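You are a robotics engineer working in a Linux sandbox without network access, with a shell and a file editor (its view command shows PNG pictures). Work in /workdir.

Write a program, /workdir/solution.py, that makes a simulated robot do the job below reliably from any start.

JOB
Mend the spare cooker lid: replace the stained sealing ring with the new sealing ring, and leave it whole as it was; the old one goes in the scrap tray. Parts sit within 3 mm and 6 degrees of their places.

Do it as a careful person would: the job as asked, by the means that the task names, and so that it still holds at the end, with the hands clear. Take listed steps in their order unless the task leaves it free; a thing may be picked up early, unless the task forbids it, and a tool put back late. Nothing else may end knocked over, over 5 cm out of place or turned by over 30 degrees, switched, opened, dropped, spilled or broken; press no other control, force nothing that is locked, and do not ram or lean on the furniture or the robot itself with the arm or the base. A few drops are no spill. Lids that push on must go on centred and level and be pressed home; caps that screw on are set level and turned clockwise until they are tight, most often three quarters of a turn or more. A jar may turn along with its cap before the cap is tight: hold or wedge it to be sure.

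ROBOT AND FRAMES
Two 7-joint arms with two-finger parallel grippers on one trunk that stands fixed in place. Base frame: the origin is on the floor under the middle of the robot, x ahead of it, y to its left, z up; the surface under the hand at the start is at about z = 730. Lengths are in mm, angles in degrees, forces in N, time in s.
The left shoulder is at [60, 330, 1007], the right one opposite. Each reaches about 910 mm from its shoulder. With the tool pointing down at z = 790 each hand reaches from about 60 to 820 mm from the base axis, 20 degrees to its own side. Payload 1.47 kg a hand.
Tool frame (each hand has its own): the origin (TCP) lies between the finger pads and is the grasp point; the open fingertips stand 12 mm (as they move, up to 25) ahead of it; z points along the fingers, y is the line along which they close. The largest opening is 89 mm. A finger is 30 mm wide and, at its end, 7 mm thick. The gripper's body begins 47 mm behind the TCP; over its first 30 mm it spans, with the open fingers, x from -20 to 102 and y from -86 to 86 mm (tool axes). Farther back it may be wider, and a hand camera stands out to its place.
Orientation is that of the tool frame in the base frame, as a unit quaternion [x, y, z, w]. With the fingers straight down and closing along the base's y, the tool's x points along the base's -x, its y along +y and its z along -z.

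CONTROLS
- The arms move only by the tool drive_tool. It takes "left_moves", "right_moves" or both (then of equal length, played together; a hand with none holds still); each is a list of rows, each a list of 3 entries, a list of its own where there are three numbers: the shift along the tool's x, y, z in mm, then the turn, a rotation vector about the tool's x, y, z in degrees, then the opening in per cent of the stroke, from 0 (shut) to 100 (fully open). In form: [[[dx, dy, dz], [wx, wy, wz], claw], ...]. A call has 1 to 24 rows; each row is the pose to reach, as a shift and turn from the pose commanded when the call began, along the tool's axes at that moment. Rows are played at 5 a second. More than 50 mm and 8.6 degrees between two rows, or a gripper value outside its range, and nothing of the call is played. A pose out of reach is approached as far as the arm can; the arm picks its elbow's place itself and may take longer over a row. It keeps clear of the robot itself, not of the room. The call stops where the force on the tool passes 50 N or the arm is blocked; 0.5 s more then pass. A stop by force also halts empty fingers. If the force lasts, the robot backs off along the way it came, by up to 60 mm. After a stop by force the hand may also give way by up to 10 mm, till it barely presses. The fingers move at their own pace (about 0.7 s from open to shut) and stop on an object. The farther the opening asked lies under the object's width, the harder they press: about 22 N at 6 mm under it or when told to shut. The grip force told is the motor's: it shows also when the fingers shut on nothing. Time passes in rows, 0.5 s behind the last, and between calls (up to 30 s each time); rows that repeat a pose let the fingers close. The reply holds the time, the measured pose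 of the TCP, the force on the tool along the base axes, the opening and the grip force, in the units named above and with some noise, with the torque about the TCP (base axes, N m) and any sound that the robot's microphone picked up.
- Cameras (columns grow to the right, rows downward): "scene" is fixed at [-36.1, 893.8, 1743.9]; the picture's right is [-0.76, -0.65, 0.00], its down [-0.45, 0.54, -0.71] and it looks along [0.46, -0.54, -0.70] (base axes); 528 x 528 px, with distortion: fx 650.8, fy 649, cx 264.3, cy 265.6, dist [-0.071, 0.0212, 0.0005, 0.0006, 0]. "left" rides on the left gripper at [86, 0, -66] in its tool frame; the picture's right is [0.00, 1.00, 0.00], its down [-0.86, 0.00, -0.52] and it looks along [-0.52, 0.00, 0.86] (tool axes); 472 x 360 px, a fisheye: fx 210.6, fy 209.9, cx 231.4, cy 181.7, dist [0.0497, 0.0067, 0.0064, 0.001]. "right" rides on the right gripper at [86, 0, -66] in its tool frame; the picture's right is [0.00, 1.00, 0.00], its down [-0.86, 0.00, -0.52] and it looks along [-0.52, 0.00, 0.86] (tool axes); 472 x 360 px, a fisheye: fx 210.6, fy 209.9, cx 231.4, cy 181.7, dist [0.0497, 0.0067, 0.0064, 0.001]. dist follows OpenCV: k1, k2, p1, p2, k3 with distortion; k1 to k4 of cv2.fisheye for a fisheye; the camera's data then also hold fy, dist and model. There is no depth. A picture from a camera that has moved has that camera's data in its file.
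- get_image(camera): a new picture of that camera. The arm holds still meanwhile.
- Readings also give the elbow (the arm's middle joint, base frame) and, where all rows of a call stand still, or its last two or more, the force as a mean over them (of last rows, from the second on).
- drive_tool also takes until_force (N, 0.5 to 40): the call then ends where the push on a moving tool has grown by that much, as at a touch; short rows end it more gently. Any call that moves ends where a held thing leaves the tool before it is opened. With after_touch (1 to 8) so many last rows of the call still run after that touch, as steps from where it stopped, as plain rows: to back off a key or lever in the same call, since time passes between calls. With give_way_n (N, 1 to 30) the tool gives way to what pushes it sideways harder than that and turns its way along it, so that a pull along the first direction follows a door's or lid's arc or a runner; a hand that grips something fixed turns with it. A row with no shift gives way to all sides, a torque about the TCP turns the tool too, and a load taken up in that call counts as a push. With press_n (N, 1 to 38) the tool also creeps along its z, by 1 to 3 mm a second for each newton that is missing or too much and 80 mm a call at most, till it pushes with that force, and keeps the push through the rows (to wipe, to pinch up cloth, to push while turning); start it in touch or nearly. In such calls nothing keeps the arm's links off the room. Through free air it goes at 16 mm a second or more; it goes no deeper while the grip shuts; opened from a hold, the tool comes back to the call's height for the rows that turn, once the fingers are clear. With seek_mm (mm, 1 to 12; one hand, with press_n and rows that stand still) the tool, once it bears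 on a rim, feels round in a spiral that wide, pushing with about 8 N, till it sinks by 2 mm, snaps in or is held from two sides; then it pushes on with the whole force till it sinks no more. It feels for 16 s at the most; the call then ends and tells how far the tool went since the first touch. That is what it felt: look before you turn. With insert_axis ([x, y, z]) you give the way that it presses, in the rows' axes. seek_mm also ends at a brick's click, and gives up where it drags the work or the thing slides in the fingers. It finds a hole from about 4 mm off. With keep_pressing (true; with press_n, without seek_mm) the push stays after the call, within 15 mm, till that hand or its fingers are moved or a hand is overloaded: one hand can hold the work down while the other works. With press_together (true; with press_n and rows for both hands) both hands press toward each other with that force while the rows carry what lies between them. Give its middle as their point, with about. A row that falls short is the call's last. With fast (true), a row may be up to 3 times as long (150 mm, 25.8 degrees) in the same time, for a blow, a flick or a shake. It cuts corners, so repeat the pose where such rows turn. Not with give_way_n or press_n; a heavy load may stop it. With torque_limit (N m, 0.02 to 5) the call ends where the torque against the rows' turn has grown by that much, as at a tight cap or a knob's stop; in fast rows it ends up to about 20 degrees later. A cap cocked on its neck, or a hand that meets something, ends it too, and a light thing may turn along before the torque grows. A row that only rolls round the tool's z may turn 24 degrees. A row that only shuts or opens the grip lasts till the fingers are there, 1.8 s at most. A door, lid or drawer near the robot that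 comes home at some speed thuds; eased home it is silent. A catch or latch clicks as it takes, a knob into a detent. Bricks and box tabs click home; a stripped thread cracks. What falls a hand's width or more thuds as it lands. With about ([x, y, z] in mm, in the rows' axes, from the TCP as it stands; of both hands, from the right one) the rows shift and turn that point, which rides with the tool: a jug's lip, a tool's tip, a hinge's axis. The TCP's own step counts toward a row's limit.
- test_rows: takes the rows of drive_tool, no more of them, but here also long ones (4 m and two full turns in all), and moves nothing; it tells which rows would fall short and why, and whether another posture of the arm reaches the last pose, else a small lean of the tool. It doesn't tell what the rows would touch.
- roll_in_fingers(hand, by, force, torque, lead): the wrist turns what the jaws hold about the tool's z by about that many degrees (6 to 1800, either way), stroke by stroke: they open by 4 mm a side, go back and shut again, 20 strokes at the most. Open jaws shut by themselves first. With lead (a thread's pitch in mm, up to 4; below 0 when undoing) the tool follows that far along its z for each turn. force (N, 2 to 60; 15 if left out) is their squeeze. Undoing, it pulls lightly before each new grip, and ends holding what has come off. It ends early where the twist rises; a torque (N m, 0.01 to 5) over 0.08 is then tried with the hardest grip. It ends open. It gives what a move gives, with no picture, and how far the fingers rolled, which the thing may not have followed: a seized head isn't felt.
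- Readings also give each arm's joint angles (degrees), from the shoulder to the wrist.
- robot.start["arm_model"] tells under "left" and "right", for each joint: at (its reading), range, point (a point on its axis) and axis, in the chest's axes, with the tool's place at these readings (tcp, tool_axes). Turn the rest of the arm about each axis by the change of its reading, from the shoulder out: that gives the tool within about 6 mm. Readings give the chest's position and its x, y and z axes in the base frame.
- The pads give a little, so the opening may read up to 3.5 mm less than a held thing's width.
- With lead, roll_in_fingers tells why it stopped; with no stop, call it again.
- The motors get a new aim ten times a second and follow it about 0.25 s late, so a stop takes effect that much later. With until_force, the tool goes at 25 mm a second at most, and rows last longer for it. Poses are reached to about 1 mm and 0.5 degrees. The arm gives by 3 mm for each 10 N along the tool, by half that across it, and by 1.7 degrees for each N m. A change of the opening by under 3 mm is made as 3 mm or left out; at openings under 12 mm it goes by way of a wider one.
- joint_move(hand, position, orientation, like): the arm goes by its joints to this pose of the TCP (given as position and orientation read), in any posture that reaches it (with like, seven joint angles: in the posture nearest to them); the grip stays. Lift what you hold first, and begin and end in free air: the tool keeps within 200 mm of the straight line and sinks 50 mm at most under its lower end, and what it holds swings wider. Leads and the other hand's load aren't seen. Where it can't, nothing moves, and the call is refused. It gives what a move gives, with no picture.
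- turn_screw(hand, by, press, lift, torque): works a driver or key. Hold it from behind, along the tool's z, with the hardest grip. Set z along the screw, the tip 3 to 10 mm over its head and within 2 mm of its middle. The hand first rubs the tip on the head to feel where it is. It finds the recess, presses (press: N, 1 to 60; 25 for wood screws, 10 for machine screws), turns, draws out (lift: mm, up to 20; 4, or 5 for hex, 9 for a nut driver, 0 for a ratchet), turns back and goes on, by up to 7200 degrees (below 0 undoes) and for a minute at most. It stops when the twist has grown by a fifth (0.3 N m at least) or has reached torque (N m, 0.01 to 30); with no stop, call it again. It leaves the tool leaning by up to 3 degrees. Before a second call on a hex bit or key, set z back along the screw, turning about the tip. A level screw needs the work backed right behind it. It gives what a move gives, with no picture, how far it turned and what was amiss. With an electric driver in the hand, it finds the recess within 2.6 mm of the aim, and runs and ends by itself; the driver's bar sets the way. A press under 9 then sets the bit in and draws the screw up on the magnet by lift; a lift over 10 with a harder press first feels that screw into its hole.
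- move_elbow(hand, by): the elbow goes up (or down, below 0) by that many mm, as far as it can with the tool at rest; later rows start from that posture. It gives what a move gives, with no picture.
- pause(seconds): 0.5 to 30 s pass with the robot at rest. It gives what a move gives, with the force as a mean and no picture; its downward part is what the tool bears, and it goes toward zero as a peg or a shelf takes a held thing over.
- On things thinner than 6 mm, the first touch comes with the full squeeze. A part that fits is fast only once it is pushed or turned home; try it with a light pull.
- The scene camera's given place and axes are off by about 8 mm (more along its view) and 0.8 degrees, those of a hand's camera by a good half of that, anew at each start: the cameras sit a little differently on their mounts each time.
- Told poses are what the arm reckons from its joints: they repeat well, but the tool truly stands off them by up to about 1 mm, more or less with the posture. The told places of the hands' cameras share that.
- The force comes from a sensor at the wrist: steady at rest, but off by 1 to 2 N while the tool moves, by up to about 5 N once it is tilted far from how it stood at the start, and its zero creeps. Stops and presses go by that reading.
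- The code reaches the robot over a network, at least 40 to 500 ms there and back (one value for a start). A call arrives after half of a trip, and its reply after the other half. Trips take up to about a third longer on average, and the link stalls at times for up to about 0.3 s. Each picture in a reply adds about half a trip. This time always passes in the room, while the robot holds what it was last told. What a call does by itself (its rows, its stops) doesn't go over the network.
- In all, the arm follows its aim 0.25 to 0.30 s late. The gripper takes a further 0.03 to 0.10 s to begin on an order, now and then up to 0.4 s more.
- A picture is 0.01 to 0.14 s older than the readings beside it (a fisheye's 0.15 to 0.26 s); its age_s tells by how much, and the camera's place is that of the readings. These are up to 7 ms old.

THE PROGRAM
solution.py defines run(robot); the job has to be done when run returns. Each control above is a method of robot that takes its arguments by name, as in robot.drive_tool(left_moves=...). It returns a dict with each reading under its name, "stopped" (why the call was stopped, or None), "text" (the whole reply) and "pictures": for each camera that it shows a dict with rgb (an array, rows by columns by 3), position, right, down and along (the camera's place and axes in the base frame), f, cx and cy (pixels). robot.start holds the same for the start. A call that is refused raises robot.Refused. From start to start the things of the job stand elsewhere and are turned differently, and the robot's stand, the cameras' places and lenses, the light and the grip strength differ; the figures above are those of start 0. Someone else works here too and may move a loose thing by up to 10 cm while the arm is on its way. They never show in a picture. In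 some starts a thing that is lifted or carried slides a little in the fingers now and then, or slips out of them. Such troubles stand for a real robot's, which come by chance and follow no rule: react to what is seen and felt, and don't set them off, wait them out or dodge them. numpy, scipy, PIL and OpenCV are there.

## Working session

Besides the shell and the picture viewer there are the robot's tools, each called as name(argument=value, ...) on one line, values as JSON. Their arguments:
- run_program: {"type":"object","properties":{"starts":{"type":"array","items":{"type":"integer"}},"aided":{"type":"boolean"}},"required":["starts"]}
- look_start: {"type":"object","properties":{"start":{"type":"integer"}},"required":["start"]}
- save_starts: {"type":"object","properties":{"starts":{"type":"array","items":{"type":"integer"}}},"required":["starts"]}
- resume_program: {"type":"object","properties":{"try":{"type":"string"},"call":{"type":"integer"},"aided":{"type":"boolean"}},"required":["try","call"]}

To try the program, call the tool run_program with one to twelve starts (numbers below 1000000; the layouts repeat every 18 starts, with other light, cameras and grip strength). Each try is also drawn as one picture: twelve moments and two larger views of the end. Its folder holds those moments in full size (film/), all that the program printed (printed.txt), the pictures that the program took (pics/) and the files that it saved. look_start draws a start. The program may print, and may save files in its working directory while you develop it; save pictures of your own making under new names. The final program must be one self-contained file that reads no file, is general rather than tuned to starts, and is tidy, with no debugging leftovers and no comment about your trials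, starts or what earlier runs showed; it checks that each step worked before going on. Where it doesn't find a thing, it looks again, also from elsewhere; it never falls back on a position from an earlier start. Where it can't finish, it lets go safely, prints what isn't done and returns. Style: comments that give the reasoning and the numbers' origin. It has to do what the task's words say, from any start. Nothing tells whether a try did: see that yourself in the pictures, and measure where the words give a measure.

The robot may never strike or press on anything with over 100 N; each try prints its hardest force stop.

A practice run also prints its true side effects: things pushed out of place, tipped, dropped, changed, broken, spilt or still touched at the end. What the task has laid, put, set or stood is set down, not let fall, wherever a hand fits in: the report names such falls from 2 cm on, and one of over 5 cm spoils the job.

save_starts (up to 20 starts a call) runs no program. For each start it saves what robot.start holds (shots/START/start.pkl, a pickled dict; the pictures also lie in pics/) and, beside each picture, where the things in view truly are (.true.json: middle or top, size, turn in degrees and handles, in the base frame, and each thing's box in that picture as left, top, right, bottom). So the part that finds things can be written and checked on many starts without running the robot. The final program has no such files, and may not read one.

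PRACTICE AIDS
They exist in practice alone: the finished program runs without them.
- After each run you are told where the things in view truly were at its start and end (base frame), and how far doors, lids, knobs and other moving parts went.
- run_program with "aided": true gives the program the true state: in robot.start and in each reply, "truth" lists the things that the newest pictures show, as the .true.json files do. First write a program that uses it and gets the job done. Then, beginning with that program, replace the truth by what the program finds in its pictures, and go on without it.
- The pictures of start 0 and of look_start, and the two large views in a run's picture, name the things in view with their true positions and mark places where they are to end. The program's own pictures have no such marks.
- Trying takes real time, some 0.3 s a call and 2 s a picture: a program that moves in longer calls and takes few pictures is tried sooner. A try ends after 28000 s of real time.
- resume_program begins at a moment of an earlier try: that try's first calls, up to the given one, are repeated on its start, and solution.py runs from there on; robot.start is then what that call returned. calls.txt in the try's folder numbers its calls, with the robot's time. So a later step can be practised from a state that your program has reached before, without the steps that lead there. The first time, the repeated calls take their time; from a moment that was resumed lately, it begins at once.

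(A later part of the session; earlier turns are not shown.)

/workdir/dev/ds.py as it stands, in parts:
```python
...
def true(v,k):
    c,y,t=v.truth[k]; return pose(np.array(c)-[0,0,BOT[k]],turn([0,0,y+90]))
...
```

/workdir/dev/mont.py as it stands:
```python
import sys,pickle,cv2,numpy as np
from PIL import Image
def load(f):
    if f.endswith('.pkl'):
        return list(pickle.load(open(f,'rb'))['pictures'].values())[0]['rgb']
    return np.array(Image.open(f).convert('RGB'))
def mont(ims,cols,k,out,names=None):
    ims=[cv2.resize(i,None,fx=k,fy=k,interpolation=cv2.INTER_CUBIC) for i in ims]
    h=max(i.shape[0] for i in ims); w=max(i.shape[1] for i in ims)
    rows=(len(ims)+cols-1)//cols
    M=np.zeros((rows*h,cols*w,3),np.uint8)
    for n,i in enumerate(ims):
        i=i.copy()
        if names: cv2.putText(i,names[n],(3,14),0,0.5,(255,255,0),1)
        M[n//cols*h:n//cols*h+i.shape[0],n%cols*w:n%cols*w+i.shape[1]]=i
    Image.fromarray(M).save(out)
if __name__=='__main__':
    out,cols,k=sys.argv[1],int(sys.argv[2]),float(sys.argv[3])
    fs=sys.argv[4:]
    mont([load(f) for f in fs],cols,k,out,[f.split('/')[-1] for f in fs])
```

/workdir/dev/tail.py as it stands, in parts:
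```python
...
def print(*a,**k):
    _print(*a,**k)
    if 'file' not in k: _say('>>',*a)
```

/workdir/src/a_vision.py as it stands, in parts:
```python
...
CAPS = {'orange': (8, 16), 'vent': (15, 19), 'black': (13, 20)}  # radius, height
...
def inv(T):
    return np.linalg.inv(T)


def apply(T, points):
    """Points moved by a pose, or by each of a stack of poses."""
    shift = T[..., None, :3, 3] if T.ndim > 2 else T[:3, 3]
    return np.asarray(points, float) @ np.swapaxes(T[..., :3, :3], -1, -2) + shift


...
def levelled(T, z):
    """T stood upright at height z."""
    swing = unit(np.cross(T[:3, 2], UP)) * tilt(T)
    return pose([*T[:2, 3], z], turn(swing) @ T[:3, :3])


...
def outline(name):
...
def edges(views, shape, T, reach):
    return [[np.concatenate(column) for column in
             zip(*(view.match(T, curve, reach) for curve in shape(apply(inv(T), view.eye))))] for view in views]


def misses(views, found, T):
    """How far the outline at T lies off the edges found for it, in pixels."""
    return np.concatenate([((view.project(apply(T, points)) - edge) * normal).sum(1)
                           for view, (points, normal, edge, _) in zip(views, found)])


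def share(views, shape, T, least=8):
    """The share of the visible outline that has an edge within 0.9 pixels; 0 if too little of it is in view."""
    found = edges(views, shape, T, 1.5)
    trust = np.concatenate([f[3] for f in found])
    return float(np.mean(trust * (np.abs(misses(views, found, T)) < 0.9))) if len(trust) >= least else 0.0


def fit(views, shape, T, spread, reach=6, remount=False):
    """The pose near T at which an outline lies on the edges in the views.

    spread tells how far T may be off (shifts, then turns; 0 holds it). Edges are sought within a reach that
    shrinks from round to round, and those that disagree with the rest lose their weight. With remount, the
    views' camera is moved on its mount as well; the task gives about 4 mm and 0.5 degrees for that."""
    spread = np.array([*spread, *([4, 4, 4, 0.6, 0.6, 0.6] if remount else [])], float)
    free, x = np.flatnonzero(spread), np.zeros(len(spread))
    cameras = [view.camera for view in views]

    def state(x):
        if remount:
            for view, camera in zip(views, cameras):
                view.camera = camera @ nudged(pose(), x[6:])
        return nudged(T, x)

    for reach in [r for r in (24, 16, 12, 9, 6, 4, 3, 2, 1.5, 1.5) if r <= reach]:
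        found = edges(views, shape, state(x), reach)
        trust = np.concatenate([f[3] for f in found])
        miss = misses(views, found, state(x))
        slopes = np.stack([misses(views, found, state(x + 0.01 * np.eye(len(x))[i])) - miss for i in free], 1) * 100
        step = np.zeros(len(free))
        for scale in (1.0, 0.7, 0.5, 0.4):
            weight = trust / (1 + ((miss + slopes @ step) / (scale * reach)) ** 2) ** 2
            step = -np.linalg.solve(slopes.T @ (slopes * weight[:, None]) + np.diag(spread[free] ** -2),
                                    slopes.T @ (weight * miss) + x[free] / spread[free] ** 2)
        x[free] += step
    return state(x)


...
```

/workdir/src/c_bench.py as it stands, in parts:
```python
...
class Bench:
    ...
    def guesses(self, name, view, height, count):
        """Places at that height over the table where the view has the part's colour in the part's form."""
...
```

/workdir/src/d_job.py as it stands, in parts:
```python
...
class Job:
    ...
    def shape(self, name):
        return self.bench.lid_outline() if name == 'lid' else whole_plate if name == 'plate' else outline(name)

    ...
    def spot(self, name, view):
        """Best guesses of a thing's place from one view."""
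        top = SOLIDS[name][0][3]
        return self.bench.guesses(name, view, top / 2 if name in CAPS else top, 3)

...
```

```bash
cd /workdir; cat src/d_job.py
```

```text
# ---------------------------------------------------------------------------------------------------------------
# The job
# ---------------------------------------------------------------------------------------------------------------
SURE = {'lid': 0.6, 'tray': 0.55, 'old': 0.45, 'new': 0.5, 'plate': 0.6, 'black': 0.55, 'vent': 0.55, 'orange': 0.55}
FLAT = [5, 5, 0, 0, 0, 0]  # spread of a fit for a round thing that lies on a known level
FREE = [6, 6, 6, 5, 5, 0]  # and for one that may be tilted


def whole_plate(eye):
    return outline('plate')(eye) + plate_holes(eye)


def grips(name):
    """Tool poses that take an upright part from above, in its frame, and what each costs.

    The fingertips' lowest corner stays 4 mm over a cap's underside, 3 mm over the plate's sheet, and 9 mm over a
    ring's underside, which is just above the wall that the ring sits around."""
    low = 4 if name in CAPS else 9.5 if name in RINGS else 6
    top, poses, costs = SOLIDS[name][-1][3], [], []
    for lean in (0, 5, -5) if name in RINGS else (0, 4, 8, 12, 16, 22, -10, -20):
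        tip = low + 15 * abs(math.sin(math.radians(lean)))
        for heading in range(0, 360, 10):
            axes = aimed(heading, lean)
            middle = (tip + top) / 2 * UP
            at = middle - axes[:, 2] * (fingertip(WIDTH[name]) - (top - tip) / 2 / -axes[2, 2])
            for offset in (94, -94) if name in RINGS else (0,):
                poses.append(pose(at + offset * axes[:, 1], axes))
                costs.append(abs(lean) / (4 if name in RINGS else 10))
    return np.array(poses), np.array(costs)


def spins(T):
    """T at every turn about its axis, for a round part; keeping its turn is liked best."""
    return [(spun(T, angle), abs(angle) / 150) for angle in range(-170, 190, 10)]


class Job:
    def __init__(self, robot):
        self.robot, self.bench = robot, Bench()
        self.arms = [Arm(robot, 'left'), Arm(robot, 'right')]
        self.arm = None      # the arm at work; the other one rests
        self.held = None     # name of the part in its hand
        self.hold = None     # and the part's pose in the tool's frame
        self.last_seen = {}  # name: place, to begin a search at
        self.tops = {}       # cap: (tool pose in the lid's frame, height felt) from when it was still clicked on

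    # --- Moving about ---------------------------------------------------------------------------------------------
    def use(self, arm):
        if self.arm not in (None, arm):
            self.retire()
        self.arm = arm

    def retire(self):
        self.travel(self.arm.rest, STROKE)
        self.arm = None

    def arm_for(self, point):
        """The nearer arm; the one at work if it is nearly as near."""
        return min(self.arms, key=lambda a: np.linalg.norm(point[:2] - a.shoulder[:2]) - 60 * (a is self.arm))

    def travel(self, goal, opening=None):
        """Up, across and down, no higher than it takes to pass 9 mm over everything."""
        arm = self.arm
        points = [hand_points(arm.width), hand_points(arm.width if opening is None else opening)]
        if self.held:
            points.append(apply(self.hold, np.vstack(lumps(self.held))))
        for height in max(arm.aim[2, 3], goal[2, 3]) + np.arange(0, 200, 6):
            start, end = (raised(T, height - T[2, 3]) for T in (arm.aim, goal))
            path = np.array([start] + arm.line(start, end, 12))
            if self.bench.distance(apply(path, np.vstack(points)), but=[self.held]).min() > 9:
                break
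        step = 20 if self.held else 40
        if opening is not None:
            if height > arm.aim[2, 3] + 1 and opening > arm.opening:
                arm.go(start, step=step)  # the fingers open only once they are clear
            arm.opening = opening
        if self.held:
            self.carry(start, end, goal, step=step)
        else:
            arm.go(start, end, goal, step=step)

    def carry(self, *goals, step):
        try:
            self.arm.go(*goals, step=step)
        finally:
            self.check_held()

    def check_held(self):
        if self.held and abs(self.arm.width - WIDTH[self.held]) > 5.5:  # the pads give by up to 3.5 mm
            name, self.held = self.held, None
            self.last_seen[name] = (self.arm.tool @ self.hold)[:3, 3]
            raise Mishap('it is not in the hand')

    def peek(self, point, height, twist=0):
        """A picture of a point from that high over it, with the hand leant outward as far as the reach needs."""
        arm = self.arm
        bearing = arm.bearing(pose(point))
        heading, across = bearing + twist, turn(bearing * UP) @ [0, -1, 0]
        for height in height + np.arange(0, 200, 10):
            # The camera looks back by 31 degrees, and the fingers fill the picture's lower part.
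            T = pose(point + turn(heading * UP) @ [0.3 * height - 86, 0, height - 66], aimed(heading))
            for lean in range(0, 46, 2):
                leant = pose(point, turn(lean * across)) @ pose(-point) @ T
                if arm.stretch(leant) < 612:
                    break
            if self.bench.distance(apply(leant, hand_points(STROKE))).min() > 25:
                break
        self.travel(leant, STROKE)
        return arm.look()

    # --- Finding things -------------------------------------------------------------------------------------------
    def shape(self, name):
        return self.bench.lid_outline() if name == 'lid' else whole_plate if name == 'plate' else outline(name)

    def unhidden(self, view, name):
        """The view without the part in the hand and, for a thing beside the lid, without the lid."""
        hiding = {self.held: view.tool @ self.hold} if self.held else {}
        T, lid = self.bench.loose.get(name), self.bench.loose.get('lid')
        if name != 'lid' and T is not None and lid is not None and T[2, 3] < self.bench.table + 10:
            hiding['lid'] = lid
        if name == 'tray' and 'old' in self.bench.loose:
            hiding['old'] = self.bench.loose['old']
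        return view.without(hiding)

    def confirm(self, name, view):
        """Refit a thing near where it is thought to be. Returns how far off it was; forgets it if it isn't there."""
        name = 'lid' if name in self.bench.seated else name
        before, shape, views = self.bench.loose[name], self.shape(name), [self.unhidden(view, name)]
        spread = (FREE if tilt(before) > 0.01 else FLAT)[:5] + [3 * (name in ('lid', 'tray', 'plate'))]
        fits = [fit(views, shape, before, spread, reach) for reach in (4, 12)]
        T = max(fits, key=lambda T: share(views, shape, T))
        if share(views, shape, T) < SURE[name]:
            self.forget(name)
            raise Mishap(f'the {TITLES[name]} is not where it was')
        self.bench.loose[name] = T
        return apart(T, before)

    def forget(self, name):
        self.last_seen[name] = self.bench.loose.pop(name)[:3, 3]

    def turn_lid(self, views, T):
        """Turn the lid's pose to where the orange cap, or its red pin, shows."""
        colour, z = ('orange', 88) if 'orange' in self.bench.seated else ('red', 84)
        angles = np.arange(0, 360, 1.0)
        marks = np.array([apply(spun(T, angle), [*FLOAT, z]) for angle in angles])
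        score = sum(v.sample(cv2.GaussianBlur(v.like(colour) * v.clear, (0, 0), 2), v.project(marks)) for v in views)
        return spun(T, angles[score.argmax()])

    def recognise(self, name, views, guess):
        """Pose of a thing near a guessed place, and the share of its outline that the views bear out."""
        table, shape = self.bench.table, self.shape(name)
        T = pose([*guess[:2], table])
        if name == 'lid':
            T = fit(views, outline('lid'), T, [20, 20, 0, 0, 0, 0], 24)
            fits = [fit(views, shape, self.turn_lid(views, T), [5, 5, 5, 0, 0, 4])]
        elif name == 'tray':
            fits = [fit(views, shape, spun(T, angle), [20, 20, 3, 0, 0, 15], 24) for angle in range(0, 90, 15)]
        else:
            fits = [fit(views, outline(name), T, [20, 20, 4, 0, 0, 0], reach) for reach in (6, 16)]
            if name == 'plate':
                fits = [best_spin(views, plate_holes, T, np.arange(0, 360, 1.0)) for T in fits]
        T = max(fits, key=lambda T: share(views, shape, T))
        return levelled(T, table), share(views, shape, T)

    def spot(self, name, view):
        """Best guesses of a thing's place from one view."""
        top = SOLIDS[name][0][3]
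        return self.bench.guesses(name, view, top / 2 if name in CAPS else top, 3)

    def search(self, name):
        """Look for a thing: first where it was last seen, then all over the table."""
        bench = self.bench
        places = [np.array([x, y, bench.table]) for x in (400, 620) for y in (-330, -110, 110, 330)]
        if name in self.last_seen:
            last = np.array([*self.last_seen[name][:2], bench.table])
            places = [last] + sorted(places, key=lambda p: np.linalg.norm(p - last))
        for place in places:
            self.use(self.arm_for(place))
            for guess in self.spot(name, self.peek(place, 300)):
                self.use(self.arm_for(guess))
                views = [self.peek(guess, 170 if name in CAPS else 250, twist) for twist in (-40, 40)]
                T, sure = self.recognise(name, views, guess)
                if sure >= SURE[name]:
                    bench.loose[name] = T
                    return
        raise GiveUp(f'the {TITLES[name]} is nowhere to be seen')

    def find(self, *names):
        for name in names:
            if name not in self.bench.things():
                self.search(name)

    def inspect_lid(self):
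        """A look at the lid from straight above, by the arm at work."""
        view = self.peek(apply(self.bench.loose['lid'], [0, 0, 77]), 165)
        self.confirm('lid', view)
        return view

    # --- Getting ready --------------------------------------------------------------------------------------------
    def survey(self):
        """Find the lid, measure both cameras' mounts on it, and map the table."""
        bench, first = self.bench, [arm.first_view for arm in self.arms]
        for name in ('lid', 'new', 'tray'):
            seen = [self.recognise(name, [view], guess) for view in first for guess in self.spot(name, view)
                    if guess[0] < 850 and abs(guess[1]) < 520]  # within reach; the next table has lids of its own
            T, sure = max(seen, key=lambda found: found[1], default=(None, 0))
            if sure >= SURE[name]:
                bench.loose[name] = T
        for arm in self.arms:
            arm.unwind()
        self.find('lid')
        main = self.arm_for(bench.loose['lid'][:3, 3])
        views = {arm: self.calibrate(arm) for arm in sorted(self.arms, key=lambda arm: arm is main)}
        # Level views can't tell a higher lid from a lower camera; one touch of the retaining cap settles that.
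        bench.table = self.feel_top('black') - SEATS['black'][2] - CAPS['black'][1]
        bench.loose = {name: levelled(T, bench.table) for name, T in bench.loose.items()}
        for arm in views:
            self.remount(arm, views[arm], 4)
            arm.first_view.camera = arm.first_view.tool @ arm.mount
        self.find('new', 'tray')
        bench.chart(first + [view for arm in views for view in views[arm]])

    def calibrate(self, arm):
        """Pictures of the lid with the hand turned three ways: a camera off its told place shifts with the turn."""
        self.use(arm)
        views = []
        for twist, height in ((0, 230), (90, 165), (0, 150), (-90, 165)):
            views.append(self.peek(apply(self.bench.loose['lid'], [0, 0, 77]), height, twist))
            sure = self.remount(arm, views, 16)
        if sure < SURE['lid']:
            self.forget('lid')
            raise Mishap('the pictures of the lid disagree')
        return views

    def remount(self, arm, views, reach):
        shape = joined(self.bench.lid_outline(), lambda eye: [hoop(94.2, 77, 120, 'metal')])
        for view in views:
            view.camera = view.tool @ arm.mount
        lid = fit(views, shape, self.bench.loose['lid'], [8, 8, 0, 0, 0, 4], reach, remount=True)
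        self.bench.loose['lid'], arm.mount = lid, inv(views[0].tool) @ views[0].camera
        return share(views, shape, lid)

    def feel_top(self, name):
        """Height of a seated cap's top, felt with the shut fingertips."""
        arm, top = self.arm, apply(self.bench.seat(name), [0, 0, CAPS[name][1]])
        for lean in (0, 4, 8, 12, 16, 22):
            axes, tip = aimed(arm.bearing(pose(top)), lean), [-13 if lean else 0, 0, fingertip(0)]  # its lowest edge
            T = pose(top - axes @ tip, axes)
            if arm.stretch(raised(T, 20)) < 620:
                break
        self.travel(raised(T, 14), 0)
        arm.go(raised(T, 6), step=4)
        if not arm.feel(raised(T, -10), 2, 1):
            raise Mishap(f'the {TITLES[name]} is not there to be felt')
        arm.press(3, 3)
        return apply(arm.tool, tip)[2]

    # --- Taking and setting down ----------------------------------------------------------------------------------
    def cramp(self, tools, opening, name):
        """Cost of the open hand's nearness to other things. What it stands over counts only if it is touched."""
        points = apply(tools, hand_points(opening))
        gap, beside = (self.bench.distance(points + lift * UP, but=[name]).min(-1) for lift in (0, 6))
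        low = points[..., 2] < self.bench.table + 260  # the card's height
        tall = np.where(low, lookup(self.bench.headroom, points), 99).min(-1)
        return np.where(gap > 0.3, 5 * ramp(beside, 7, 1) + 3 * ramp(tall, 20, 0), np.inf)

    def plan(self, name, goals):
        """The arm, the grip, the opening and the goal that suit both ends of a move best."""
        holds, costs = grips(name)
        sources = self.bench.things()[name] @ holds
        ends = np.array([T for T, _ in goals])[:, None] @ holds
        openings = WIDTH[name] + np.array([14, 7])
        cramps = np.array([self.cramp(sources, opening, name) for opening in openings]) + [[0], [1.5]]
        costs = costs + cramps.min(0) + np.array([cost for _, cost in goals])[:, None]
        costs = np.array([costs + arm.strain(pose(30 * UP) @ sources) + arm.strain(pose(30 * UP) @ ends)
                          + 0.7 * (arm is not self.arm) for arm in self.arms])
        best = (np.inf, None)
        for index in np.argsort(costs, axis=None)[:600]:
            a, g, h = np.unravel_index(index, costs.shape)
            if costs[a, g, h] >= best[0]:
                break
            total = costs[a, g, h] + self.cramp(ends[g, h], WIDTH[name] + 9, name)
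            if total < best[0]:
                best = (total, (self.arms[a], holds[h], openings[cramps[:, h].argmin()], goals[g][0]))
        if best[1] is None:
            raise GiveUp(f'no hand fits around the {TITLES[name]}')
        return best[1]

    def take(self, name, goals):
        """Grip a part and lift it clear. Returns the goal that the grip was chosen for."""
        bench = self.bench
        for _ in range(5):  # a part that has shifted gets a new plan and another look
            arm, grip, opening, goal = self.plan(name, goals)
            self.use(arm)
            self.travel(backed(bench.things()[name] @ grip, 45 if name == 'plate' or name in RINGS else 32), opening)
            if self.confirm(name, arm.look()) < 4:
                break
        else:
            raise Mishap('it does not lie still')
        T, seated = bench.things()[name], name in bench.seated
        arm.go(backed(T @ grip, 22), step=12)
        arm.feel(T @ grip, 4, 3)
        if apart(arm.tool, T @ grip) > 3:
            arm.go(backed(arm.aim, 35))
            self.forget('lid' if seated else name)
            raise Mishap('the fingers met something on the way down')
        arm.jaws(0)
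        self.held, self.hold = name, inv(arm.tool) @ T
        if name in CAPS:
            self.hold[1, 3] = 0  # the jaws centre it
        if abs(arm.width - WIDTH[name]) > 5.5:
            self.held = None
            arm.jaws(opening)
            arm.go(backed(arm.aim, 35))
            self.forget('lid' if seated else name)
            raise Mishap('the fingers did not close on it')
        if seated and name in CAPS:
            self.unclick(name)
        bench.seated.discard(name)
        bench.loose.pop(name, None)
        self.carry(raised(arm.aim, PIN[name] + 6 if seated else 12), step=4)
        return goal

    def unclick(self, name):
        """Draw a cap off its catch, which lets go at about 5 N; a harder pull would lift the lid."""
        arm, start, rest = self.arm, self.arm.tool, self.arm.force[2]
        arm.go(start, raised(start, 6), step=1)
        if rest - arm.force[2] > 4:
            arm.go(start, step=2)
            self.release()
            raise Mishap('it did not come off')

    def release(self):
        name, self.held = self.held, None
        self.arm.jaws(WIDTH[name] + 9)
        self.arm.go(backed(self.arm.aim, 14), step=5)
        self.arm.go(backed(self.arm.aim, 20))

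    def remeasure(self, view):
        """Refit the part in the hand, where it may have slid. False if the picture doesn't bear out its pose."""
        name, views, shape = self.held, [view.in_tool()], self.shape(self.held)
        if name in CAPS:
            T = max((fit(views, shape, self.hold, [4, 0.2, 0, 0, 0, 0], reach) for reach in (3, 9)),
                    key=lambda T: share(views, shape, T))
            # Seen from this one side, a slide along the fingers looks like one across them.
            if apart(T, self.hold) > 1.8 or share(views, shape, T) < 0.45:
                return False
        else:
            T = max((fit(views, outline(name), self.hold, FREE, reach) for reach in (4, 12, 24)),
                    key=lambda T: share(views, outline(name), T))
            if name == 'plate':
                T = fit(views, shape, best_spin(views, plate_holes, T, sorted(range(-25, 26), key=abs)), [1] * 6, 3)
            if share(views, shape, T) < SURE[name]:
                return False
        self.hold = T
        return True

    def tool_for(self, goal):
        """The tool's pose that brings the held part to the goal."""
        return goal @ inv(self.hold)

    def set_down(self, goal, holder=None):
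        """Lower the held part till it stands, let go, and see that it lies there."""
        name, arm, bench = self.held, self.arm, self.bench
        self.travel(raised(self.tool_for(goal), 34 if holder else 16))
        if name not in CAPS:
            view = arm.look()
            self.remeasure(view)
            if holder:
                before = bench.loose[holder]
                self.confirm(holder, view)
                goal = bench.loose[holder] @ inv(before) @ goal
            self.carry(raised(self.tool_for(goal), 24 if holder else 12), step=8)
        touched = arm.feel(raised(self.tool_for(goal), -12), 2, 1.5)
        self.check_held()
        height = arm.tool[2, 3] - self.tool_for(goal)[2, 3]
        if not touched or height > 9:
            self.carry(raised(arm.aim, 20), step=8)
            raise Mishap('it did not come to stand on the level')
        bench.loose[name] = levelled(arm.tool @ self.hold, goal[2, 3])
        self.release()
        self.confirm(name, arm.look())

    def parking(self, name):
        """Goals on the table; while the plate is still on the lid, the best place is kept for it."""
        bench, arms = self.bench, [self.arm_for(self.bench.loose['lid'][:3, 3])]
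        kept = [(bench.free_spot('plate', arms), 94)] if name != 'plate' and 'plate' in bench.seated else []
        return spins(bench.free_spot(name, arms, kept))

    def put_aside(self):
        """Stand the part in the hand on the table, so that it can be taken anew."""
        goals = self.parking(self.held)
        tools = np.array([self.tool_for(T) for T, _ in goals])
        costs = self.arm.strain(tools) + self.cramp(tools, WIDTH[self.held] + 9, self.held) + [c for _, c in goals]
        self.set_down(goals[costs.argmin()][0])

    # --- The steps ------------------------------------------------------------------------------------------------
    def take_off(self, name):
        if name in CAPS and name in self.bench.seated and name not in self.tops:
            self.tops[name] = self.feel_top(name)
        if name in self.bench.seated or self.bench.loose[name][2, 3] > self.bench.table + 1:
            self.set_down(self.take(name, self.parking(name)))

    def scrap(self, name):
        self.find('tray')
        self.set_down(self.take(name, spins(raised(self.bench.loose['tray'], 4))), holder='tray')

    def put_on(self, name):
        """Bring a part over its seat, look at both in one picture, and feel it down."""
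        bench = self.bench
        goals = [(bench.seat(name), 0)] if name == 'plate' else spins(bench.seat(name))
        if name not in CAPS:  # a big part hides the lid once it is held over it
            self.use(self.plan(name, goals)[0])
            self.inspect_lid()
            goals = [(bench.seat(name), 0)] if name == 'plate' else spins(bench.seat(name))
        place = inv(bench.loose['lid']) @ self.take(name, goals)
        arm = self.arm
        if not self.remeasure(arm.look()):
            raise Mishap('it sits askew in the hand')
        self.travel(raised(self.tool_for(bench.loose['lid'] @ place), PIN[name] + (10 if name == 'plate' else 22)))
        view = arm.look()
        if not self.remeasure(view):
            raise Mishap('it has slid in the hand')
        if name == 'plate':
            self.check_lid(view)
        else:
            self.confirm('lid', view)
        home = self.tool_for(bench.loose['lid'] @ place)
        self.carry(raised(home, PIN[name] + 8), raised(home, PIN[name] + 4), step=6)
        arm.feel(raised(home, -5), 2, 1.2)
        if arm.tool[2, 3] - home[2, 3] > 4 and name not in RINGS:
            arm.press(7, 2, seek_mm=4)
        self.check_held()
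        if arm.tool[2, 3] - home[2, 3] > 4:
            self.carry(raised(arm.aim, home[2, 3] + PIN[name] + 12 - arm.aim[2, 3]), step=4)
            raise Mishap('it did not go down on its seat')
        arm.heard = ''
        if name in CAPS:
            arm.press(16, give_way_n=1.5)
        self.release()
        bench.seated.add(name)
        if name in CAPS:
            print(name, 'top', round(self.feel_top(name) - self.tops[name], 2), arm.heard)
        else:
            self.check_seated(name)

    def check_lid(self, view):
        if share([self.unhidden(view, 'lid')], outline('lid'), self.bench.loose['lid'], least=0) < 0:
            raise Mishap('the lid has moved')

    def check_seated(self, name):
        view, seat = self.inspect_lid(), self.bench.seat(name)
        shape = ring_top(name) if name in RINGS else lambda eye: [hoop(94.2, 3, 120, 'metal')]
        T = fit([view], shape, seat, [3, 3, 3, 2, 2, 0])
        print(name, 'seated', (T[:3, 3] - seat[:3, 3]).round(1), round(tilt(T), 1), round(share([view], shape, T), 2))

    def persist(self, step, name=None):
        """Do a step; after a mishap, free the hand, find what is missing and begin it anew."""
        for _ in range(7):
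            try:
                if self.held:
                    self.put_aside()
                if name:
                    self.find('lid', name)
                return step(name) if name else step()
            except Mishap as mishap:
                print(f'{TITLES.get(name, "survey")}: {mishap}')
        raise GiveUp(f'the {TITLES.get(name, "survey")} kept going wrong')

    def do(self):
        self.persist(self.survey)
        for name in ('orange', 'vent', 'black', 'plate'):
            self.persist(self.take_off, name)
        self.persist(self.scrap, 'old')
        for name in ('new', 'plate', 'black', 'vent', 'orange'):
            self.persist(self.put_on, name)
        self.inspect_lid()
        self.retire()


def run(robot):
    job = Job(robot)
    try:
        job.do()
    except GiveUp as reason:
        print('Not done:', reason)
```

```bash
cd /workdir; cat dev/tail.py; cat dev/t10.py; cat dev/ds.py; cat dev/build.sh; cat dev/lg.sh
```

```text
# ======================= development harness (not part of the final program) =======================
import pickle as _pk, sys as _sys, time as _tm
_SH={'new sealing ring':'new','liner plate':'plate','liner retaining cap':'black','vent shield':'vent','float valve cap':'orange','stained sealing ring':'old','spare cooker lid':'lid','scrap':'tray'}
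_T={}; _N=[0]; _J=[None]; _HOOK=[]
def _say(*a): print(*a,file=open('log.txt','a'))
def _upd(g):
    ch=[]
    for t in g.get('truth',[]):
        if t['name'] in _SH:
            k=_SH[t['name']]; v=(list(t.get('centre',t.get('top'))),t['yaw'],t.get('tilt',0))
            if _T.get(k)!=v: ch.append(f"{k}:{','.join(str(int(x)) for x in v[0])}/{int(v[1])}/{v[2]}")
            _T[k]=v
    return ' '.join(ch)
def _who():
    f=_sys._getframe(2); n=[]
    while f:
        if f.f_code.co_name not in ('call','_call','_look','play','go','persist','do','run','_run','<module>','<listcomp>','<dictcomp>','carry','w') and 'self' in f.f_locals and isinstance(f.f_locals['self'],(Job,Arm)): n.append(f.f_code.co_name)
        f=f.f_back
    return n
def _f(a,d=1): return ','.join(f'{x:.{d}f}' for x in np.ravel(a))
_oc=Arm.call
def _call(s,control,**kw):
    r=_oc(s,control,**kw); _N[0]+=1; l=s.reading
    extra=[x for x in l['text'].split('\n') if not x.startswith(('left_','right_','chest','clock','left joints','right joints','stopped'))]
    j=l[s.side+'_joint angles']
    _say(f"{_N[0]} {l['clock']:.0f}s {s.side[0]} {'<'.join(_who()[:2])} p={_f(s.tool[:3,3])} f={_f(s.force)} w={s.width} t={tilt(s.tool@pose(axes=FLIP)):.0f} j7={j[6]:.0f} ey={l[s.side+'_elbow'][1]:.0f} {(r or '').split(';')[0].replace('the force on the tool changed by as much as was asked','TOUCH').replace('stopped in ','')} {' '.join(extra)} {_upd(l)}"+(f' J={j}' if control=='joint_move' else ''))
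    return r
Arm.call=_call
def _look(s):
    g=s.robot.get_image(camera=s.side); _N[0]+=1; w=_who(); J=_J[0]
    _say(_N[0],'pic','<'.join(w[:3]),_upd(g),g.get('text','') if 'heard' in g.get('text','') else '')
    _pk.dump(dict(pictures=g['pictures'],truth=dict(_T),p=s.tool[:3,3],R=s.tool[:3,:3],w=s.width,side=s.side,mount=s.mount,things=J.bench.things(),held=J.held,hold=J.hold,seated=set(J.bench.seated),table=J.bench.table),open(f"{_N[0]:03d}_{'_'.join(w[:2])}.pkl",'wb'))
    return View(g['pictures'][s.side],s.tool,s.mount,s.width)
Arm.look=_look
_BOT={'lid':57,'orange':8,'vent':9.7,'black':10,'plate':10,'new':8,'old':8,'tray':4}
def _err(k,T):
    if k not in _T: return _f(T[:3,3])
    return f"err={_f(apply(T,[0,0,_BOT[k]])-_T[k][0])} dyaw={wrap(math.degrees(math.atan2(T[1,0],T[0,0]))-90-_T[k][1]):.1f} tilt={tilt(T):.1f}/{_T[k][2]}"
_osh=share; _Q=[0]
def share(*a,**k):
    _Q[0]=_osh(*a,**k); return _Q[0]
def _wrap(cls,name,after):
    o=getattr(cls,name)
    def w(s,*a,**k):
        try: r=o(s,*a,**k)
        except Mishap as e: _say('   !',name,a[:1] if a and isinstance(a[0],str) else '',e,f'q={_Q[0]:.2f}'); raise
        after(s,r,*a); return r
    setattr(cls,name,w)
def _c(s,r,k,*a): k='lid' if k in s.bench.seated else k; _say('   confirm',k,f'moved={r:.1f} q={_Q[0]:.2f}',_err(k,s.bench.loose[k]))
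_wrap(Job,'confirm',_c)
_wrap(Job,'remeasure',lambda s,r,*a:_say('   hold',s.held,r,f'q={_Q[0]:.2f}',_f(s.hold[:3,3]),_err(s.held,s.arm.tool@s.hold)))
_wrap(Job,'remount',lambda s,r,arm,*a:_say('   mount',f'q={r:.2f}',_f(arm.mount[:3,3]),_err('lid',s.bench.loose['lid'])))
_wrap(Job,'recognise',lambda s,r,k,*a:_say('   recognise',k,f'q={r[1]:.2f}',_err(k,r[0])))
_wrap(Job,'feel_top',lambda s,r,k:_say('   top',k,f'{r:.2f}'))
_wrap(Job,'plan',lambda s,r,k,*a:_say('   plan',k,r[0].side,f'twist={r[0].twist(s.bench.things()[k]@r[1]):.0f}>{r[0].twist(r[3]@r[1]):.0f} lean={tilt(r[1]@pose(axes=FLIP)):.0f} open={r[2]} to={_f(r[3][:3,3],0)}'))
_wrap(Bench,'chart',lambda s,r,*a:_pk.dump((s.room,s.headroom,s.things()),open('chart.bin','wb')))
_oi=Job.__init__
def _init(s,robot): _J[0]=s; _upd(robot.start); _oi(s,robot)
Job.__init__=_init
_print=print
def print(*a,**k):
    _print(*a,**k)
    if 'file' not in k: _say('>>',*a)
exec(open('dev/ds.py').read())
import json
class R: pass
for s in range(18):
    r=R(); r.start=raw(f'shots/{s}/start.pkl'); j=Job(r); t=time.time()
    tr={}
    for f in glob.glob(f'shots/{s}/pics/*.true.json'):
        for x in json.load(open(f)): tr[x['name']]=x
    line=[s]
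    for name,tn in (('lid','spare cooker lid'),('new','new sealing ring'),('tray','scrap')):
        seen=[j.recognise(name,[v],g) for v in [a.first_view for a in j.arms] for g in j.spot(name,v) if g[0]<850 and abs(g[1])<520]
        T,q=max(seen,key=lambda f:f[1],default=(pose(),0)); x=tr[tn]
        line+=[name,(T[:2,3]-x.get('centre',x.get('top'))[:2]).round(0),round(wrap(np.degrees(np.arctan2(T[1,0],T[0,0]))-90-x['yaw'])) if name!='new' else '',[round(f[1],2) for f in seen]]
    print(*line,round(time.time()-t,1))
import sys,glob,pickle,os,time; sys.path[:0]=['src','dev']
import numpy as np, cv2
from mont import mont
np.set_printoptions(precision=2,suppress=True,linewidth=200)
for _f in sorted(glob.glob('src/*.py')): exec(compile(open(_f).read(),_f,'exec'))
RUNS=sorted(glob.glob('runs/010_*'))
NOM=pose([86,0,-66],np.array([[0,1,0],[-.8558,0,-.5173],[-.5173,0,.8558]]).T)
def raw(f): return pickle.load(open(f,'rb'))
def load(f,mounts=None):
    d=raw(f); m=d.get('mount',NOM) if mounts is None else mounts[d['side']]
    v=View(list(d['pictures'].values())[0],pose(d['p'],d['R']),m,d['w']); v.truth=d['truth']; v.side=d['side']; v.f=f; v.d=d; return v
BOT={'lid':57,'orange':8,'vent':9.7,'black':10,'plate':10,'new':8,'old':8,'tray':4}
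def true(v,k):
    c,y,t=v.truth[k]; return pose(np.array(c)-[0,0,BOT[k]],turn([0,0,y+90]))
def diff(A,B): return np.r_[A[:3,3]-B[:3,3],rotvec(A[:3,:3]@B[:3,:3].T)]
def draw(v,items,k=2,crop=None,mask=False):
    im=cv2.resize(v.lens['rgb'],None,fx=k,fy=k,interpolation=cv2.INTER_CUBIC)
    if mask:
        cs,_=cv2.findContours(cv2.resize(v.clear,None,fx=k,fy=k,interpolation=cv2.INTER_NEAREST).astype(np.uint8),cv2.RETR_LIST,cv2.CHAIN_APPROX_NONE); cv2.drawContours(im,cs,-1,(255,0,255),1)
    for shape,T in items:
        for o in shape(apply(inv(T),v.eye)):
            for u in v.project(apply(T,o[0])): 
                if np.abs(u).max()<1000: cv2.circle(im,tuple(int(x) for x in ((u+.5)*k-.5)*16),12,(0,255,0),-1,cv2.LINE_AA,4)
    if crop is not None:
        u=(v.project(np.array(crop[0],float))*k).astype(int); h=int(crop[1]*k); im=cv2.copyMakeBorder(im,h,h,h,h,0); u=np.clip(u,0,[int(472*k-1),int(360*k-1)]); im=im[u[1]:u[1]+2*h,u[0]:u[0]+2*h]
    return im
#!/bin/bash
cd /workdir
cat src/*.py > solution.py
for f in "$@"; do cat dev/$f.py >> solution.py; done
python3 -c "import ast;ast.parse(open('solution.py').read())" && wc -l solution.py
#!/bin/bash
awk -v a=$2 -v b=$3 '$1>=a && $1<=b' runs/$1/log.txt | sed -E 's/stopped in row ([0-9]+) \([a-z]+ hand\)/row\1/; s/, /,/g; s/j7=[-0-9]* ey=[-0-9]* //; s/ r=\[[^]]*\]//; s/\[[0-9.]*\] //' | cut -c1-${4:-200}; echo
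```

```bash
cd /workdir; ls shots/0/pics; head -c 1200 shots/0/pics/*left.true.json
```

```text
000_left.json
000_left.png
000_left.true.json
000_right.json
000_right.png
000_right.true.json
000_scene.json
000_scene.png
000_scene.true.json
{"time_s": 0.0, "things": [{"name": "new sealing ring", "centre": [512.0, 322.0, 738.0], "size": [200.0, 200.0, 16.0], "yaw": 60.0, "tilt": 0, "foot_top_z": [730.0, 746.0], "box": [257, 102, 355, 200]}, {"name": "liner plate", "centre": [600.0, 40.0, 814.0], "size": [188.0, 188.0, 19.0], "yaw": -90.0, "tilt": 0, "foot_top_z": [804.0, 823.0], "box": [117, 170, 213, 249]}, {"name": "liner retaining cap", "centre": [600.0, 40.0, 833.0], "size": [26.0, 26.0, 20.0], "yaw": -90.0, "tilt": 0, "foot_top_z": [823.0, 843.0], "box": [151, 215, 169, 233]}, {"name": "vent shield", "centre": [600.0, 96.0, 817.0], "size": [30.0, 30.0, 19.0], "yaw": -90.0, "tilt": 0, "foot_top_z": [807.0, 826.0], "box": [183, 209, 200, 228]}, {"name": "float valve cap", "centre": [640.0, 0.0, 815.0], "size": [16.0, 16.0, 16.0], "yaw": -90.0, "tilt": 0, "foot_top_z": [807.0, 823.0], "box": [145, 226, 153, 236]}, {"name": "stained sealing ring", "centre": [600.0, 40.0, 796.0], "size": [200.0, 200.0, 16.0], "yaw": -90.0, "tilt": 0, "foot_top_z": [788.0, 804.0], "box": [115, 162, 216, 249]}, {"name": "scrap", "top": [625.0, -281.0, 734.0], "size": [224.0, 224.0], "yaw": -83.0}, {"name": "spare cooker lid", "centre": [
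```

```bash
cd /workdir; sed -i "s/for x in json.load(open(f)):/for x in json.load(open(f))['things']:/" dev/t10.py; python3 dev/t10.py
```

```text
0 lid [-1. -7.] 0 [0.72, 0.82, 0.07, 0.05] new [-6.  2.]  [0.67, 0.64] tray [ 2. -6.] 90 [0.85, 0.84, 0.83, 0.92, 0.92, 0.92] 1.1
1 lid [-490. -161.] 0 [0.4, 0.08, 0.26] new [-3. -4.]  [0.78, 0.62] tray [4. 1.] 0 [0.96, 0.97, 0.97, 1.0, 1.0, 1.0] 1.0
2 lid [-3. -5.] 0 [0.78, 0.67] new [-2. -3.]  [0.6, 0.16, 0.56] tray [-5. -5.] 0 [0.91, 0.91, 0.92, 0.99, 0.99, 0.99] 1.0
3 lid [ 1. -5.] 1 [0.74, 0.73, 0.09, 0.16] new [-1. -3.]  [0.75, 0.59] tray [0. 5.] 90 [0.67, 0.67, 0.66, 0.95, 0.97, 0.94] 1.1
4 lid [-3. -2.] -4 [0.73, 0.13, 0.75, 0.28, 0.12] new [-5. -1.]  [0.81, 0.59, 0.19, 0.16] tray [-0. -9.] 0 [1.0, 1.0, 1.0, 0.96, 0.95, 0.96] 1.2
5 lid [2. 8.] -2 [0.7, 0.82, 0.55, 0.29] new [ 2. -2.]  [0.65, 0.65] tray [ 2. -9.] 0 [1.0, 1.0, 1.0, 0.97, 0.96, 0.96] 1.1
6 lid [13.  1.] 0 [0.82, 0.29, 0.83] new [ 5. -2.]  [0.69, 0.63, 0.18, 0.17] tray [13. -2.] 0 [0.93, 0.92, 0.91, 0.99, 0.99, 0.99] 1.1
7 lid [  6. -16.] 0 [0.87, 0.48, 0.12, 0.49] new [  4. -11.]  [0.64, 0.52] tray [ 8. -3.] 90 [0.77, 0.77, 0.76, 0.94, 0.93, 0.95] 1.0
8 lid [-3. -0.] 1 [0.75, 0.48, 0.12, 0.07] new [-2. -0.]  [0.74, 0.6] tray [-0. -6.] 0 [0.96, 0.96, 0.97, 0.94, 0.93, 0.95] 1.0
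9 lid [-1.  4.] 0 [0.83, 0.7, 0.42, 0.21] new [1. 3.]  [0.87, 0.66, 0.17] tray [-2.  3.] 0 [0.98, 0.98, 0.98, 0.92, 0.93, 0.92] 1.1
10 lid [-1.  2.] 0 [0.71, 0.3, 0.66, 0.03, 0.26] new [-1.  3.]  [0.94, 0.61] tray [-1. -1.] 89 [0.93, 0.93, 0.92, 0.82, 0.82, 0.82] 0.9
11 lid [ 1. -3.] 0 [0.87, 0.7, 0.07] new [ 3. -4.]  [0.6, 0.16, 0.44, 0.15, 0.15] tray [ 4. -4.] 0 [1.0, 1.0, 1.0, 0.99, 0.99, 0.99] 0.9
12 lid [-0.  4.] 0 [0.74, 0.34, 0.69, 0.23] new [1. 3.]  [0.75, 0.37] tray [-12.  -5.] 1 [0.93, 0.92, 0.94, 0.98, 0.98, 0.98] 0.9
13 lid [5. 3.] 0 [0.62, 0.0, 0.81] new [3. 1.]  [0.57, 0.63, 0.21, 0.19] tray [5. 0.] 0 [0.86, 0.86, 0.86, 0.94, 0.95, 0.96] 0.9
14 lid [2. 5.] -1 [0.68, 0.69, 0.44] new [-8. -7.]  [0.78, 0.58, 0.18, 0.17] tray [-1.  1.] 0 [0.91, 0.9, 0.88, 0.98, 0.98, 0.97] 0.8
15 lid [ 4. -1.] 0 [0.7, 0.23, 0.6, 0.02, 0.29] new [3. 3.]  [0.72, 0.45] tray [ 4. -2.] 0 [0.87, 0.88, 0.87, 0.99, 0.99, 0.99] 0.9
16 lid [ 293. -186.] 0 [0.71, 0.75, 0.75] new [-109.  157.]  [0.62, 0.61, 0.69, 0.15] tray [-11.  -3.] 0 [0.84, 0.84, 0.84, 1.0, 1.0, 1.0] 0.9
17 lid [-1. -0.] 0 [0.79, 0.02, 0.02, 0.8, 0.23] new [ 3. -0.]  [0.67, 0.6] tray [ 5. -7.] 0 [1.0, 0.99, 0.99, 1.0, 1.0, 1.0] 1.2
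```

```bash
cd /workdir; python3 dev/mont.py v/a.png 3 1 shots/1/pics/000_scene.png shots/1/pics/000_left.png shots/1/pics/000_right.png shots/16/pics/000_scene.png shots/16/pics/000_left.png shots/16/pics/000_right.png; python3 -c "
import json
for s in (1,16):
  for x in json.load(open(f'shots/{s}/pics/000_scene.true.json'))['things']: print(s,x['name'],x.get('centre',x.get('top')),x['size'])
"
```

```text
1 new sealing ring [689.0, 219.0, 738.0] [200.0, 200.0, 16.0]
1 liner plate [700.0, -60.0, 814.0] [188.0, 188.0, 19.0]
1 liner retaining cap [700.0, -60.0, 833.0] [26.0, 26.0, 20.0]
1 vent shield [700.0, -4.0, 817.0] [30.0, 30.0, 19.0]
1 float valve cap [740.0, -100.0, 815.0] [16.0, 16.0, 16.0]
1 stained sealing ring [700.0, -60.0, 796.0] [200.0, 200.0, 16.0]
1 scrap [640.0, -350.0, 734.0] [224.0, 224.0]
1 spare cooker lid [700.0, -60.0, 787.0] [240.0, 240.0, 98.0]
1 scrap tray [640.0, -350.0, 740.0] [230.0, 230.0, 20.0]
16 new sealing ring [600.0, 266.0, 738.0] [200.0, 200.0, 16.0]
16 liner plate [550.0, -60.0, 814.0] [188.0, 188.0, 19.0]
16 liner retaining cap [550.0, -60.0, 833.0] [26.0, 26.0, 20.0]
16 vent shield [550.0, -4.0, 817.0] [30.0, 30.0, 19.0]
16 float valve cap [590.0, -100.0, 815.0] [16.0, 16.0, 16.0]
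16 stained sealing ring [550.0, -60.0, 796.0] [200.0, 200.0, 16.0]
16 scrap [550.0, -354.0, 734.0] [224.0, 224.0]
16 scrap tray [550.0, -354.0, 740.0] [230.0, 230.0, 20.0]
16 spare cooker lid [550.0, -60.0, 787.0] [240.0, 240.0, 98.0]
16 leaflet [838.0, -152.0, 863.0] [420.0, 193.0, 265.0]
```

View /workdir/v/a.png

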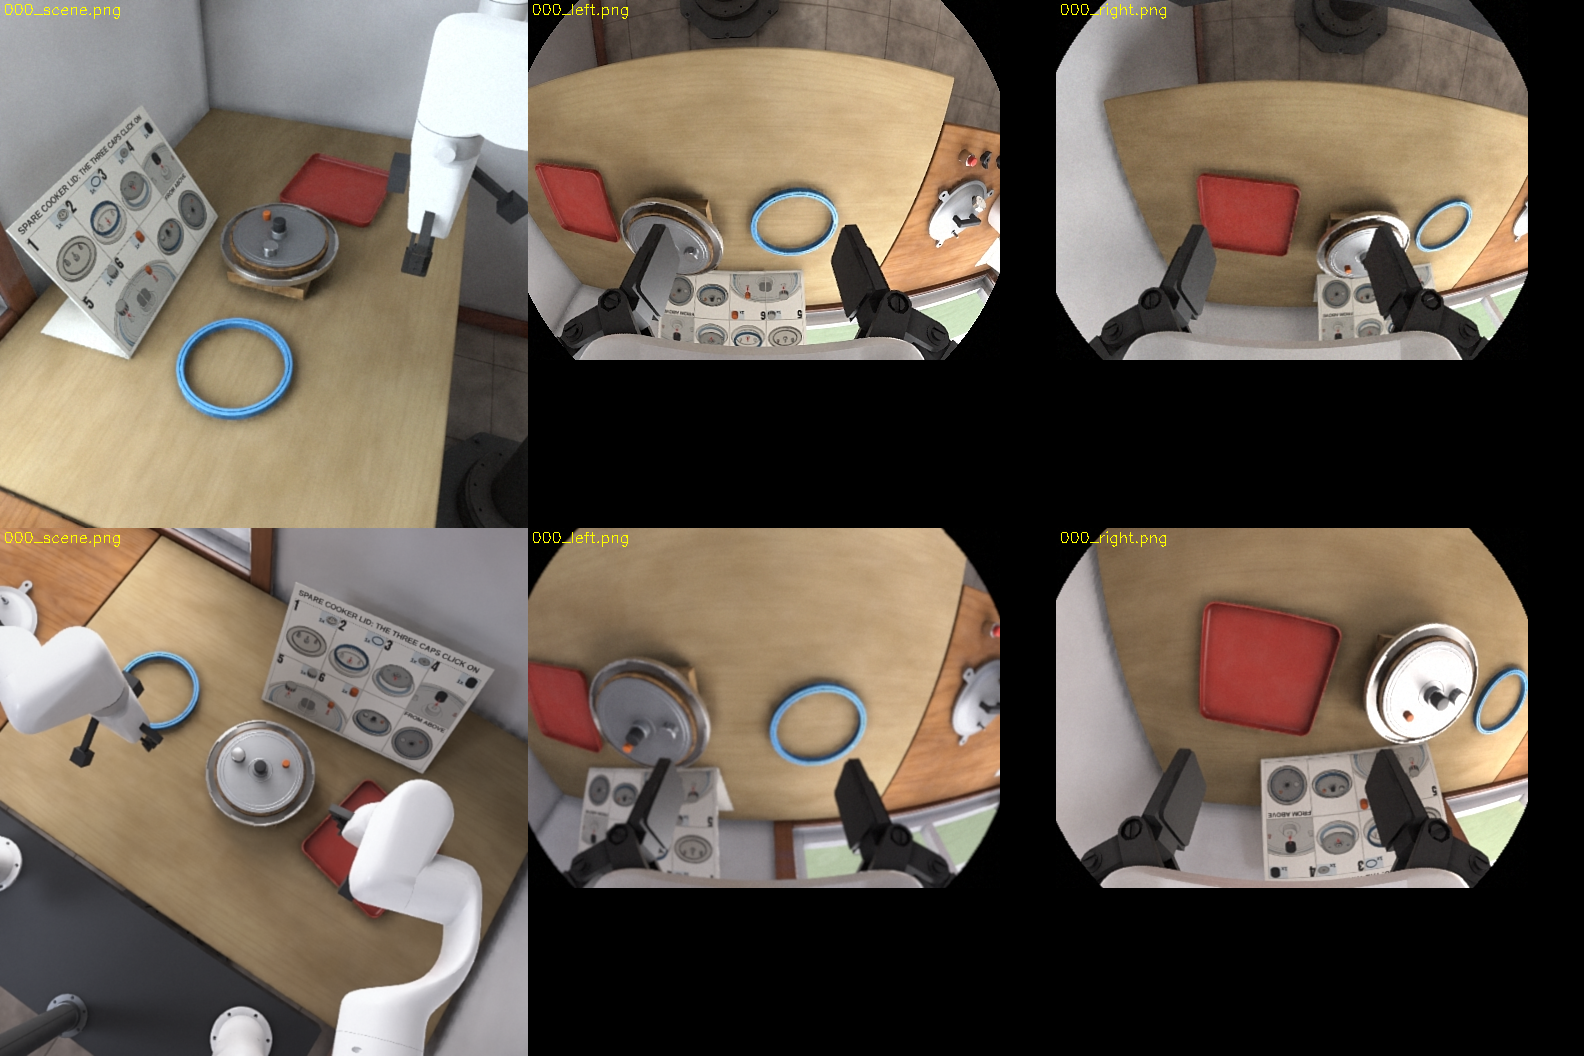

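```bash
cd /workdir; python3 - <<'E'
import re
p='src/a_vision.py'; s=open(p).read()
old=s[s.index('def share('):s.index('def fit(')]
new='''def share(views, shape, T, least=0.12):
    """The share of the visible outline that has an edge within 0.9 pixels.

    Where less than the least part of the outline is in view, the rest of that part counts as not found."""
    found = edges(views, shape, T, 1.5)
    trust = np.concatenate([f[3] for f in found])
    whole = sum(len(curve[0]) for view in views for curve in shape(apply(inv(T), view.eye)))
    return float(np.sum(trust * (np.abs(misses(views, found, T)) < 0.9)) / max(len(trust), least * whole, 8))


'''
s=s.replace(old,new); open(p,'w').write(s)
p='src/d_job.py'; s=open(p).read()
s=s.replace('''        T = max(fits, key=lambda T: share(views, shape, T))
        return levelled(T, table), share(views, shape, T)''','''        T = max(fits, key=lambda T: share(views, shape, T, 0.6))
        return levelled(T, table), share(views, shape, T, 0.6)''')
s=s.replace('''for guess in self.spot(name, view)
                    if guess[0] < 850 and abs(guess[1]) < 520]  # within reach; the next table has lids of its own''','''for guess in self.spot(name, view)]''')
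s=s.replace('''        return self.bench.guesses(name, view, top / 2 if name in CAPS else top, 3)''','''        guesses = self.bench.guesses(name, view, top / 2 if name in CAPS else top, 3)
        return [guess for guess in guesses if math.hypot(*guess[:2]) < REACH]''')
s=s.replace('''FLAT = [''','''REACH = 820  # from the base axis, by the task; beyond it stand the card and another table with lids of its own
FLAT = [''',1)
s=s.replace("outline('lid'), self.bench.loose['lid'], least=0) < 0","outline('lid'), self.bench.loose['lid']) < 0")
open(p,'w').write(s)
E
sed -i 's/ if g\[0\]<850 and abs(g\[1\])<520//' dev/t10.py; python3 dev/t10.py
```

```text
0 lid [-1. -7.] 0 [0.72, 0.82, 0.04, 0.03] new [-6.  2.]  [0.67, 0.64] tray [ 2. -6.] 90 [0.85, 0.84, 0.83, 0.92, 0.92, 0.92] 0.9
1 lid [-496. -473.] 0 [0.03, 0.07] new [-3. -4.]  [0.78, 0.62] tray [4. 1.] 0 [0.96, 0.97, 0.97, 1.0, 1.0, 1.0] 0.8
2 lid [-3.  1.] -1 [0.42, 0.67] new [-2. -3.]  [0.6, 0.49] tray [-5. -5.] 0 [0.91, 0.91, 0.92, 0.99, 0.99, 0.99] 0.8
3 lid [ 1. -5.] 1 [0.74, 0.73, 0.06, 0.03] new [-1. -3.]  [0.75, 0.59] tray [0. 5.] 90 [0.67, 0.67, 0.66, 0.95, 0.97, 0.94] 1.0
4 lid [-3. -2.] -4 [0.73, 0.02, 0.75, 0.23, 0.12] new [-5. -1.]  [0.81, 0.59, 0.12, 0.1] tray [-0. -9.] 0 [1.0, 1.0, 1.0, 0.96, 0.95, 0.96] 1.1
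5 lid [2. 8.] -2 [0.7, 0.82, 0.11, 0.29] new [ 2. -2.]  [0.65, 0.65] tray [ 2. -9.] 0 [1.0, 1.0, 1.0, 0.97, 0.96, 0.96] 1.3
6 lid [-1. -1.] 0 [0.82, 0.03, 0.77] new [ 5. -2.]  [0.69, 0.63, 0.14, 0.16] tray [13. -2.] 0 [0.93, 0.92, 0.91, 0.99, 0.99, 0.99] 1.2
7 lid [-12. -10.] 7 [0.46, 0.48, 0.09, 0.49] new [  4. -11.]  [0.64, 0.52] tray [ 8. -3.] 90 [0.77, 0.77, 0.76, 0.94, 0.93, 0.95] 1.1
8 lid [-3. -0.] 1 [0.75, 0.48, 0.06, 0.06] new [-2. -0.]  [0.74, 0.6] tray [-0. -6.] 0 [0.96, 0.96, 0.97, 0.94, 0.93, 0.95] 1.2
9 lid [-1.  4.] 0 [0.83, 0.7, 0.11, 0.21] new [1. 3.]  [0.87, 0.66, 0.12] tray [-2.  3.] 0 [0.98, 0.98, 0.98, 0.92, 0.93, 0.92] 1.2
10 lid [-1.  2.] 0 [0.71, 0.66, 0.02, 0.06] new [-1.  3.]  [0.94, 0.61] tray [-1. -1.] 89 [0.93, 0.93, 0.92, 0.82, 0.82, 0.82] 1.1
11 lid [ 2. -2.] 1 [0.68, 0.19, 0.7, 0.01] new [ 3. -4.]  [0.6, 0.44] tray [ 4. -4.] 0 [1.0, 1.0, 1.0, 0.99, 0.99, 0.99] 1.1
12 lid [-13.  -3.] -2 [0.58, 0.69] new [1. 3.]  [0.75, 0.37] tray [-12.  -5.] 1 [0.93, 0.92, 0.94, 0.98, 0.98, 0.98] 1.0
13 lid [5. 3.] 0 [0.62, 0.02, 0.79] new [3. 1.]  [0.57, 0.63, 0.1, 0.12] tray [5. 0.] 0 [0.86, 0.86, 0.86, 0.94, 0.95, 0.96] 1.2
14 lid [2. 5.] -1 [0.68, 0.69, 0.11] new [-8. -7.]  [0.78, 0.58, 0.15, 0.1] tray [-1.  1.] 0 [0.91, 0.9, 0.88, 0.98, 0.98, 0.97] 1.2
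15 lid [2. 3.] -16 [0.4, 0.02, 0.59, 0.01, 0.09] new [3. 3.]  [0.72, 0.45] tray [ 4. -2.] 0 [0.87, 0.88, 0.87, 0.99, 0.99, 0.99] 1.1
16 lid [-7. -0.] -2 [0.71, 0.18, 0.13, 0.75] new [2. 1.]  [0.62, 0.61, 0.07, 0.15] tray [-11.  -3.] 0 [0.84, 0.84, 0.84, 1.0, 1.0, 1.0] 1.1
17 lid [ 4. -3.] 2 [0.79, 0.0, 0.02, 0.67, 0.23] new [ 3. -0.]  [0.67, 0.6, 0.14, 0.17] tray [ 5. -7.] 0 [1.0, 0.99, 0.99, 1.0, 1.0, 1.0] 1.2
```

```bash
cd /workdir; dev/build.sh tail
```

```text
1273 solution.py
```

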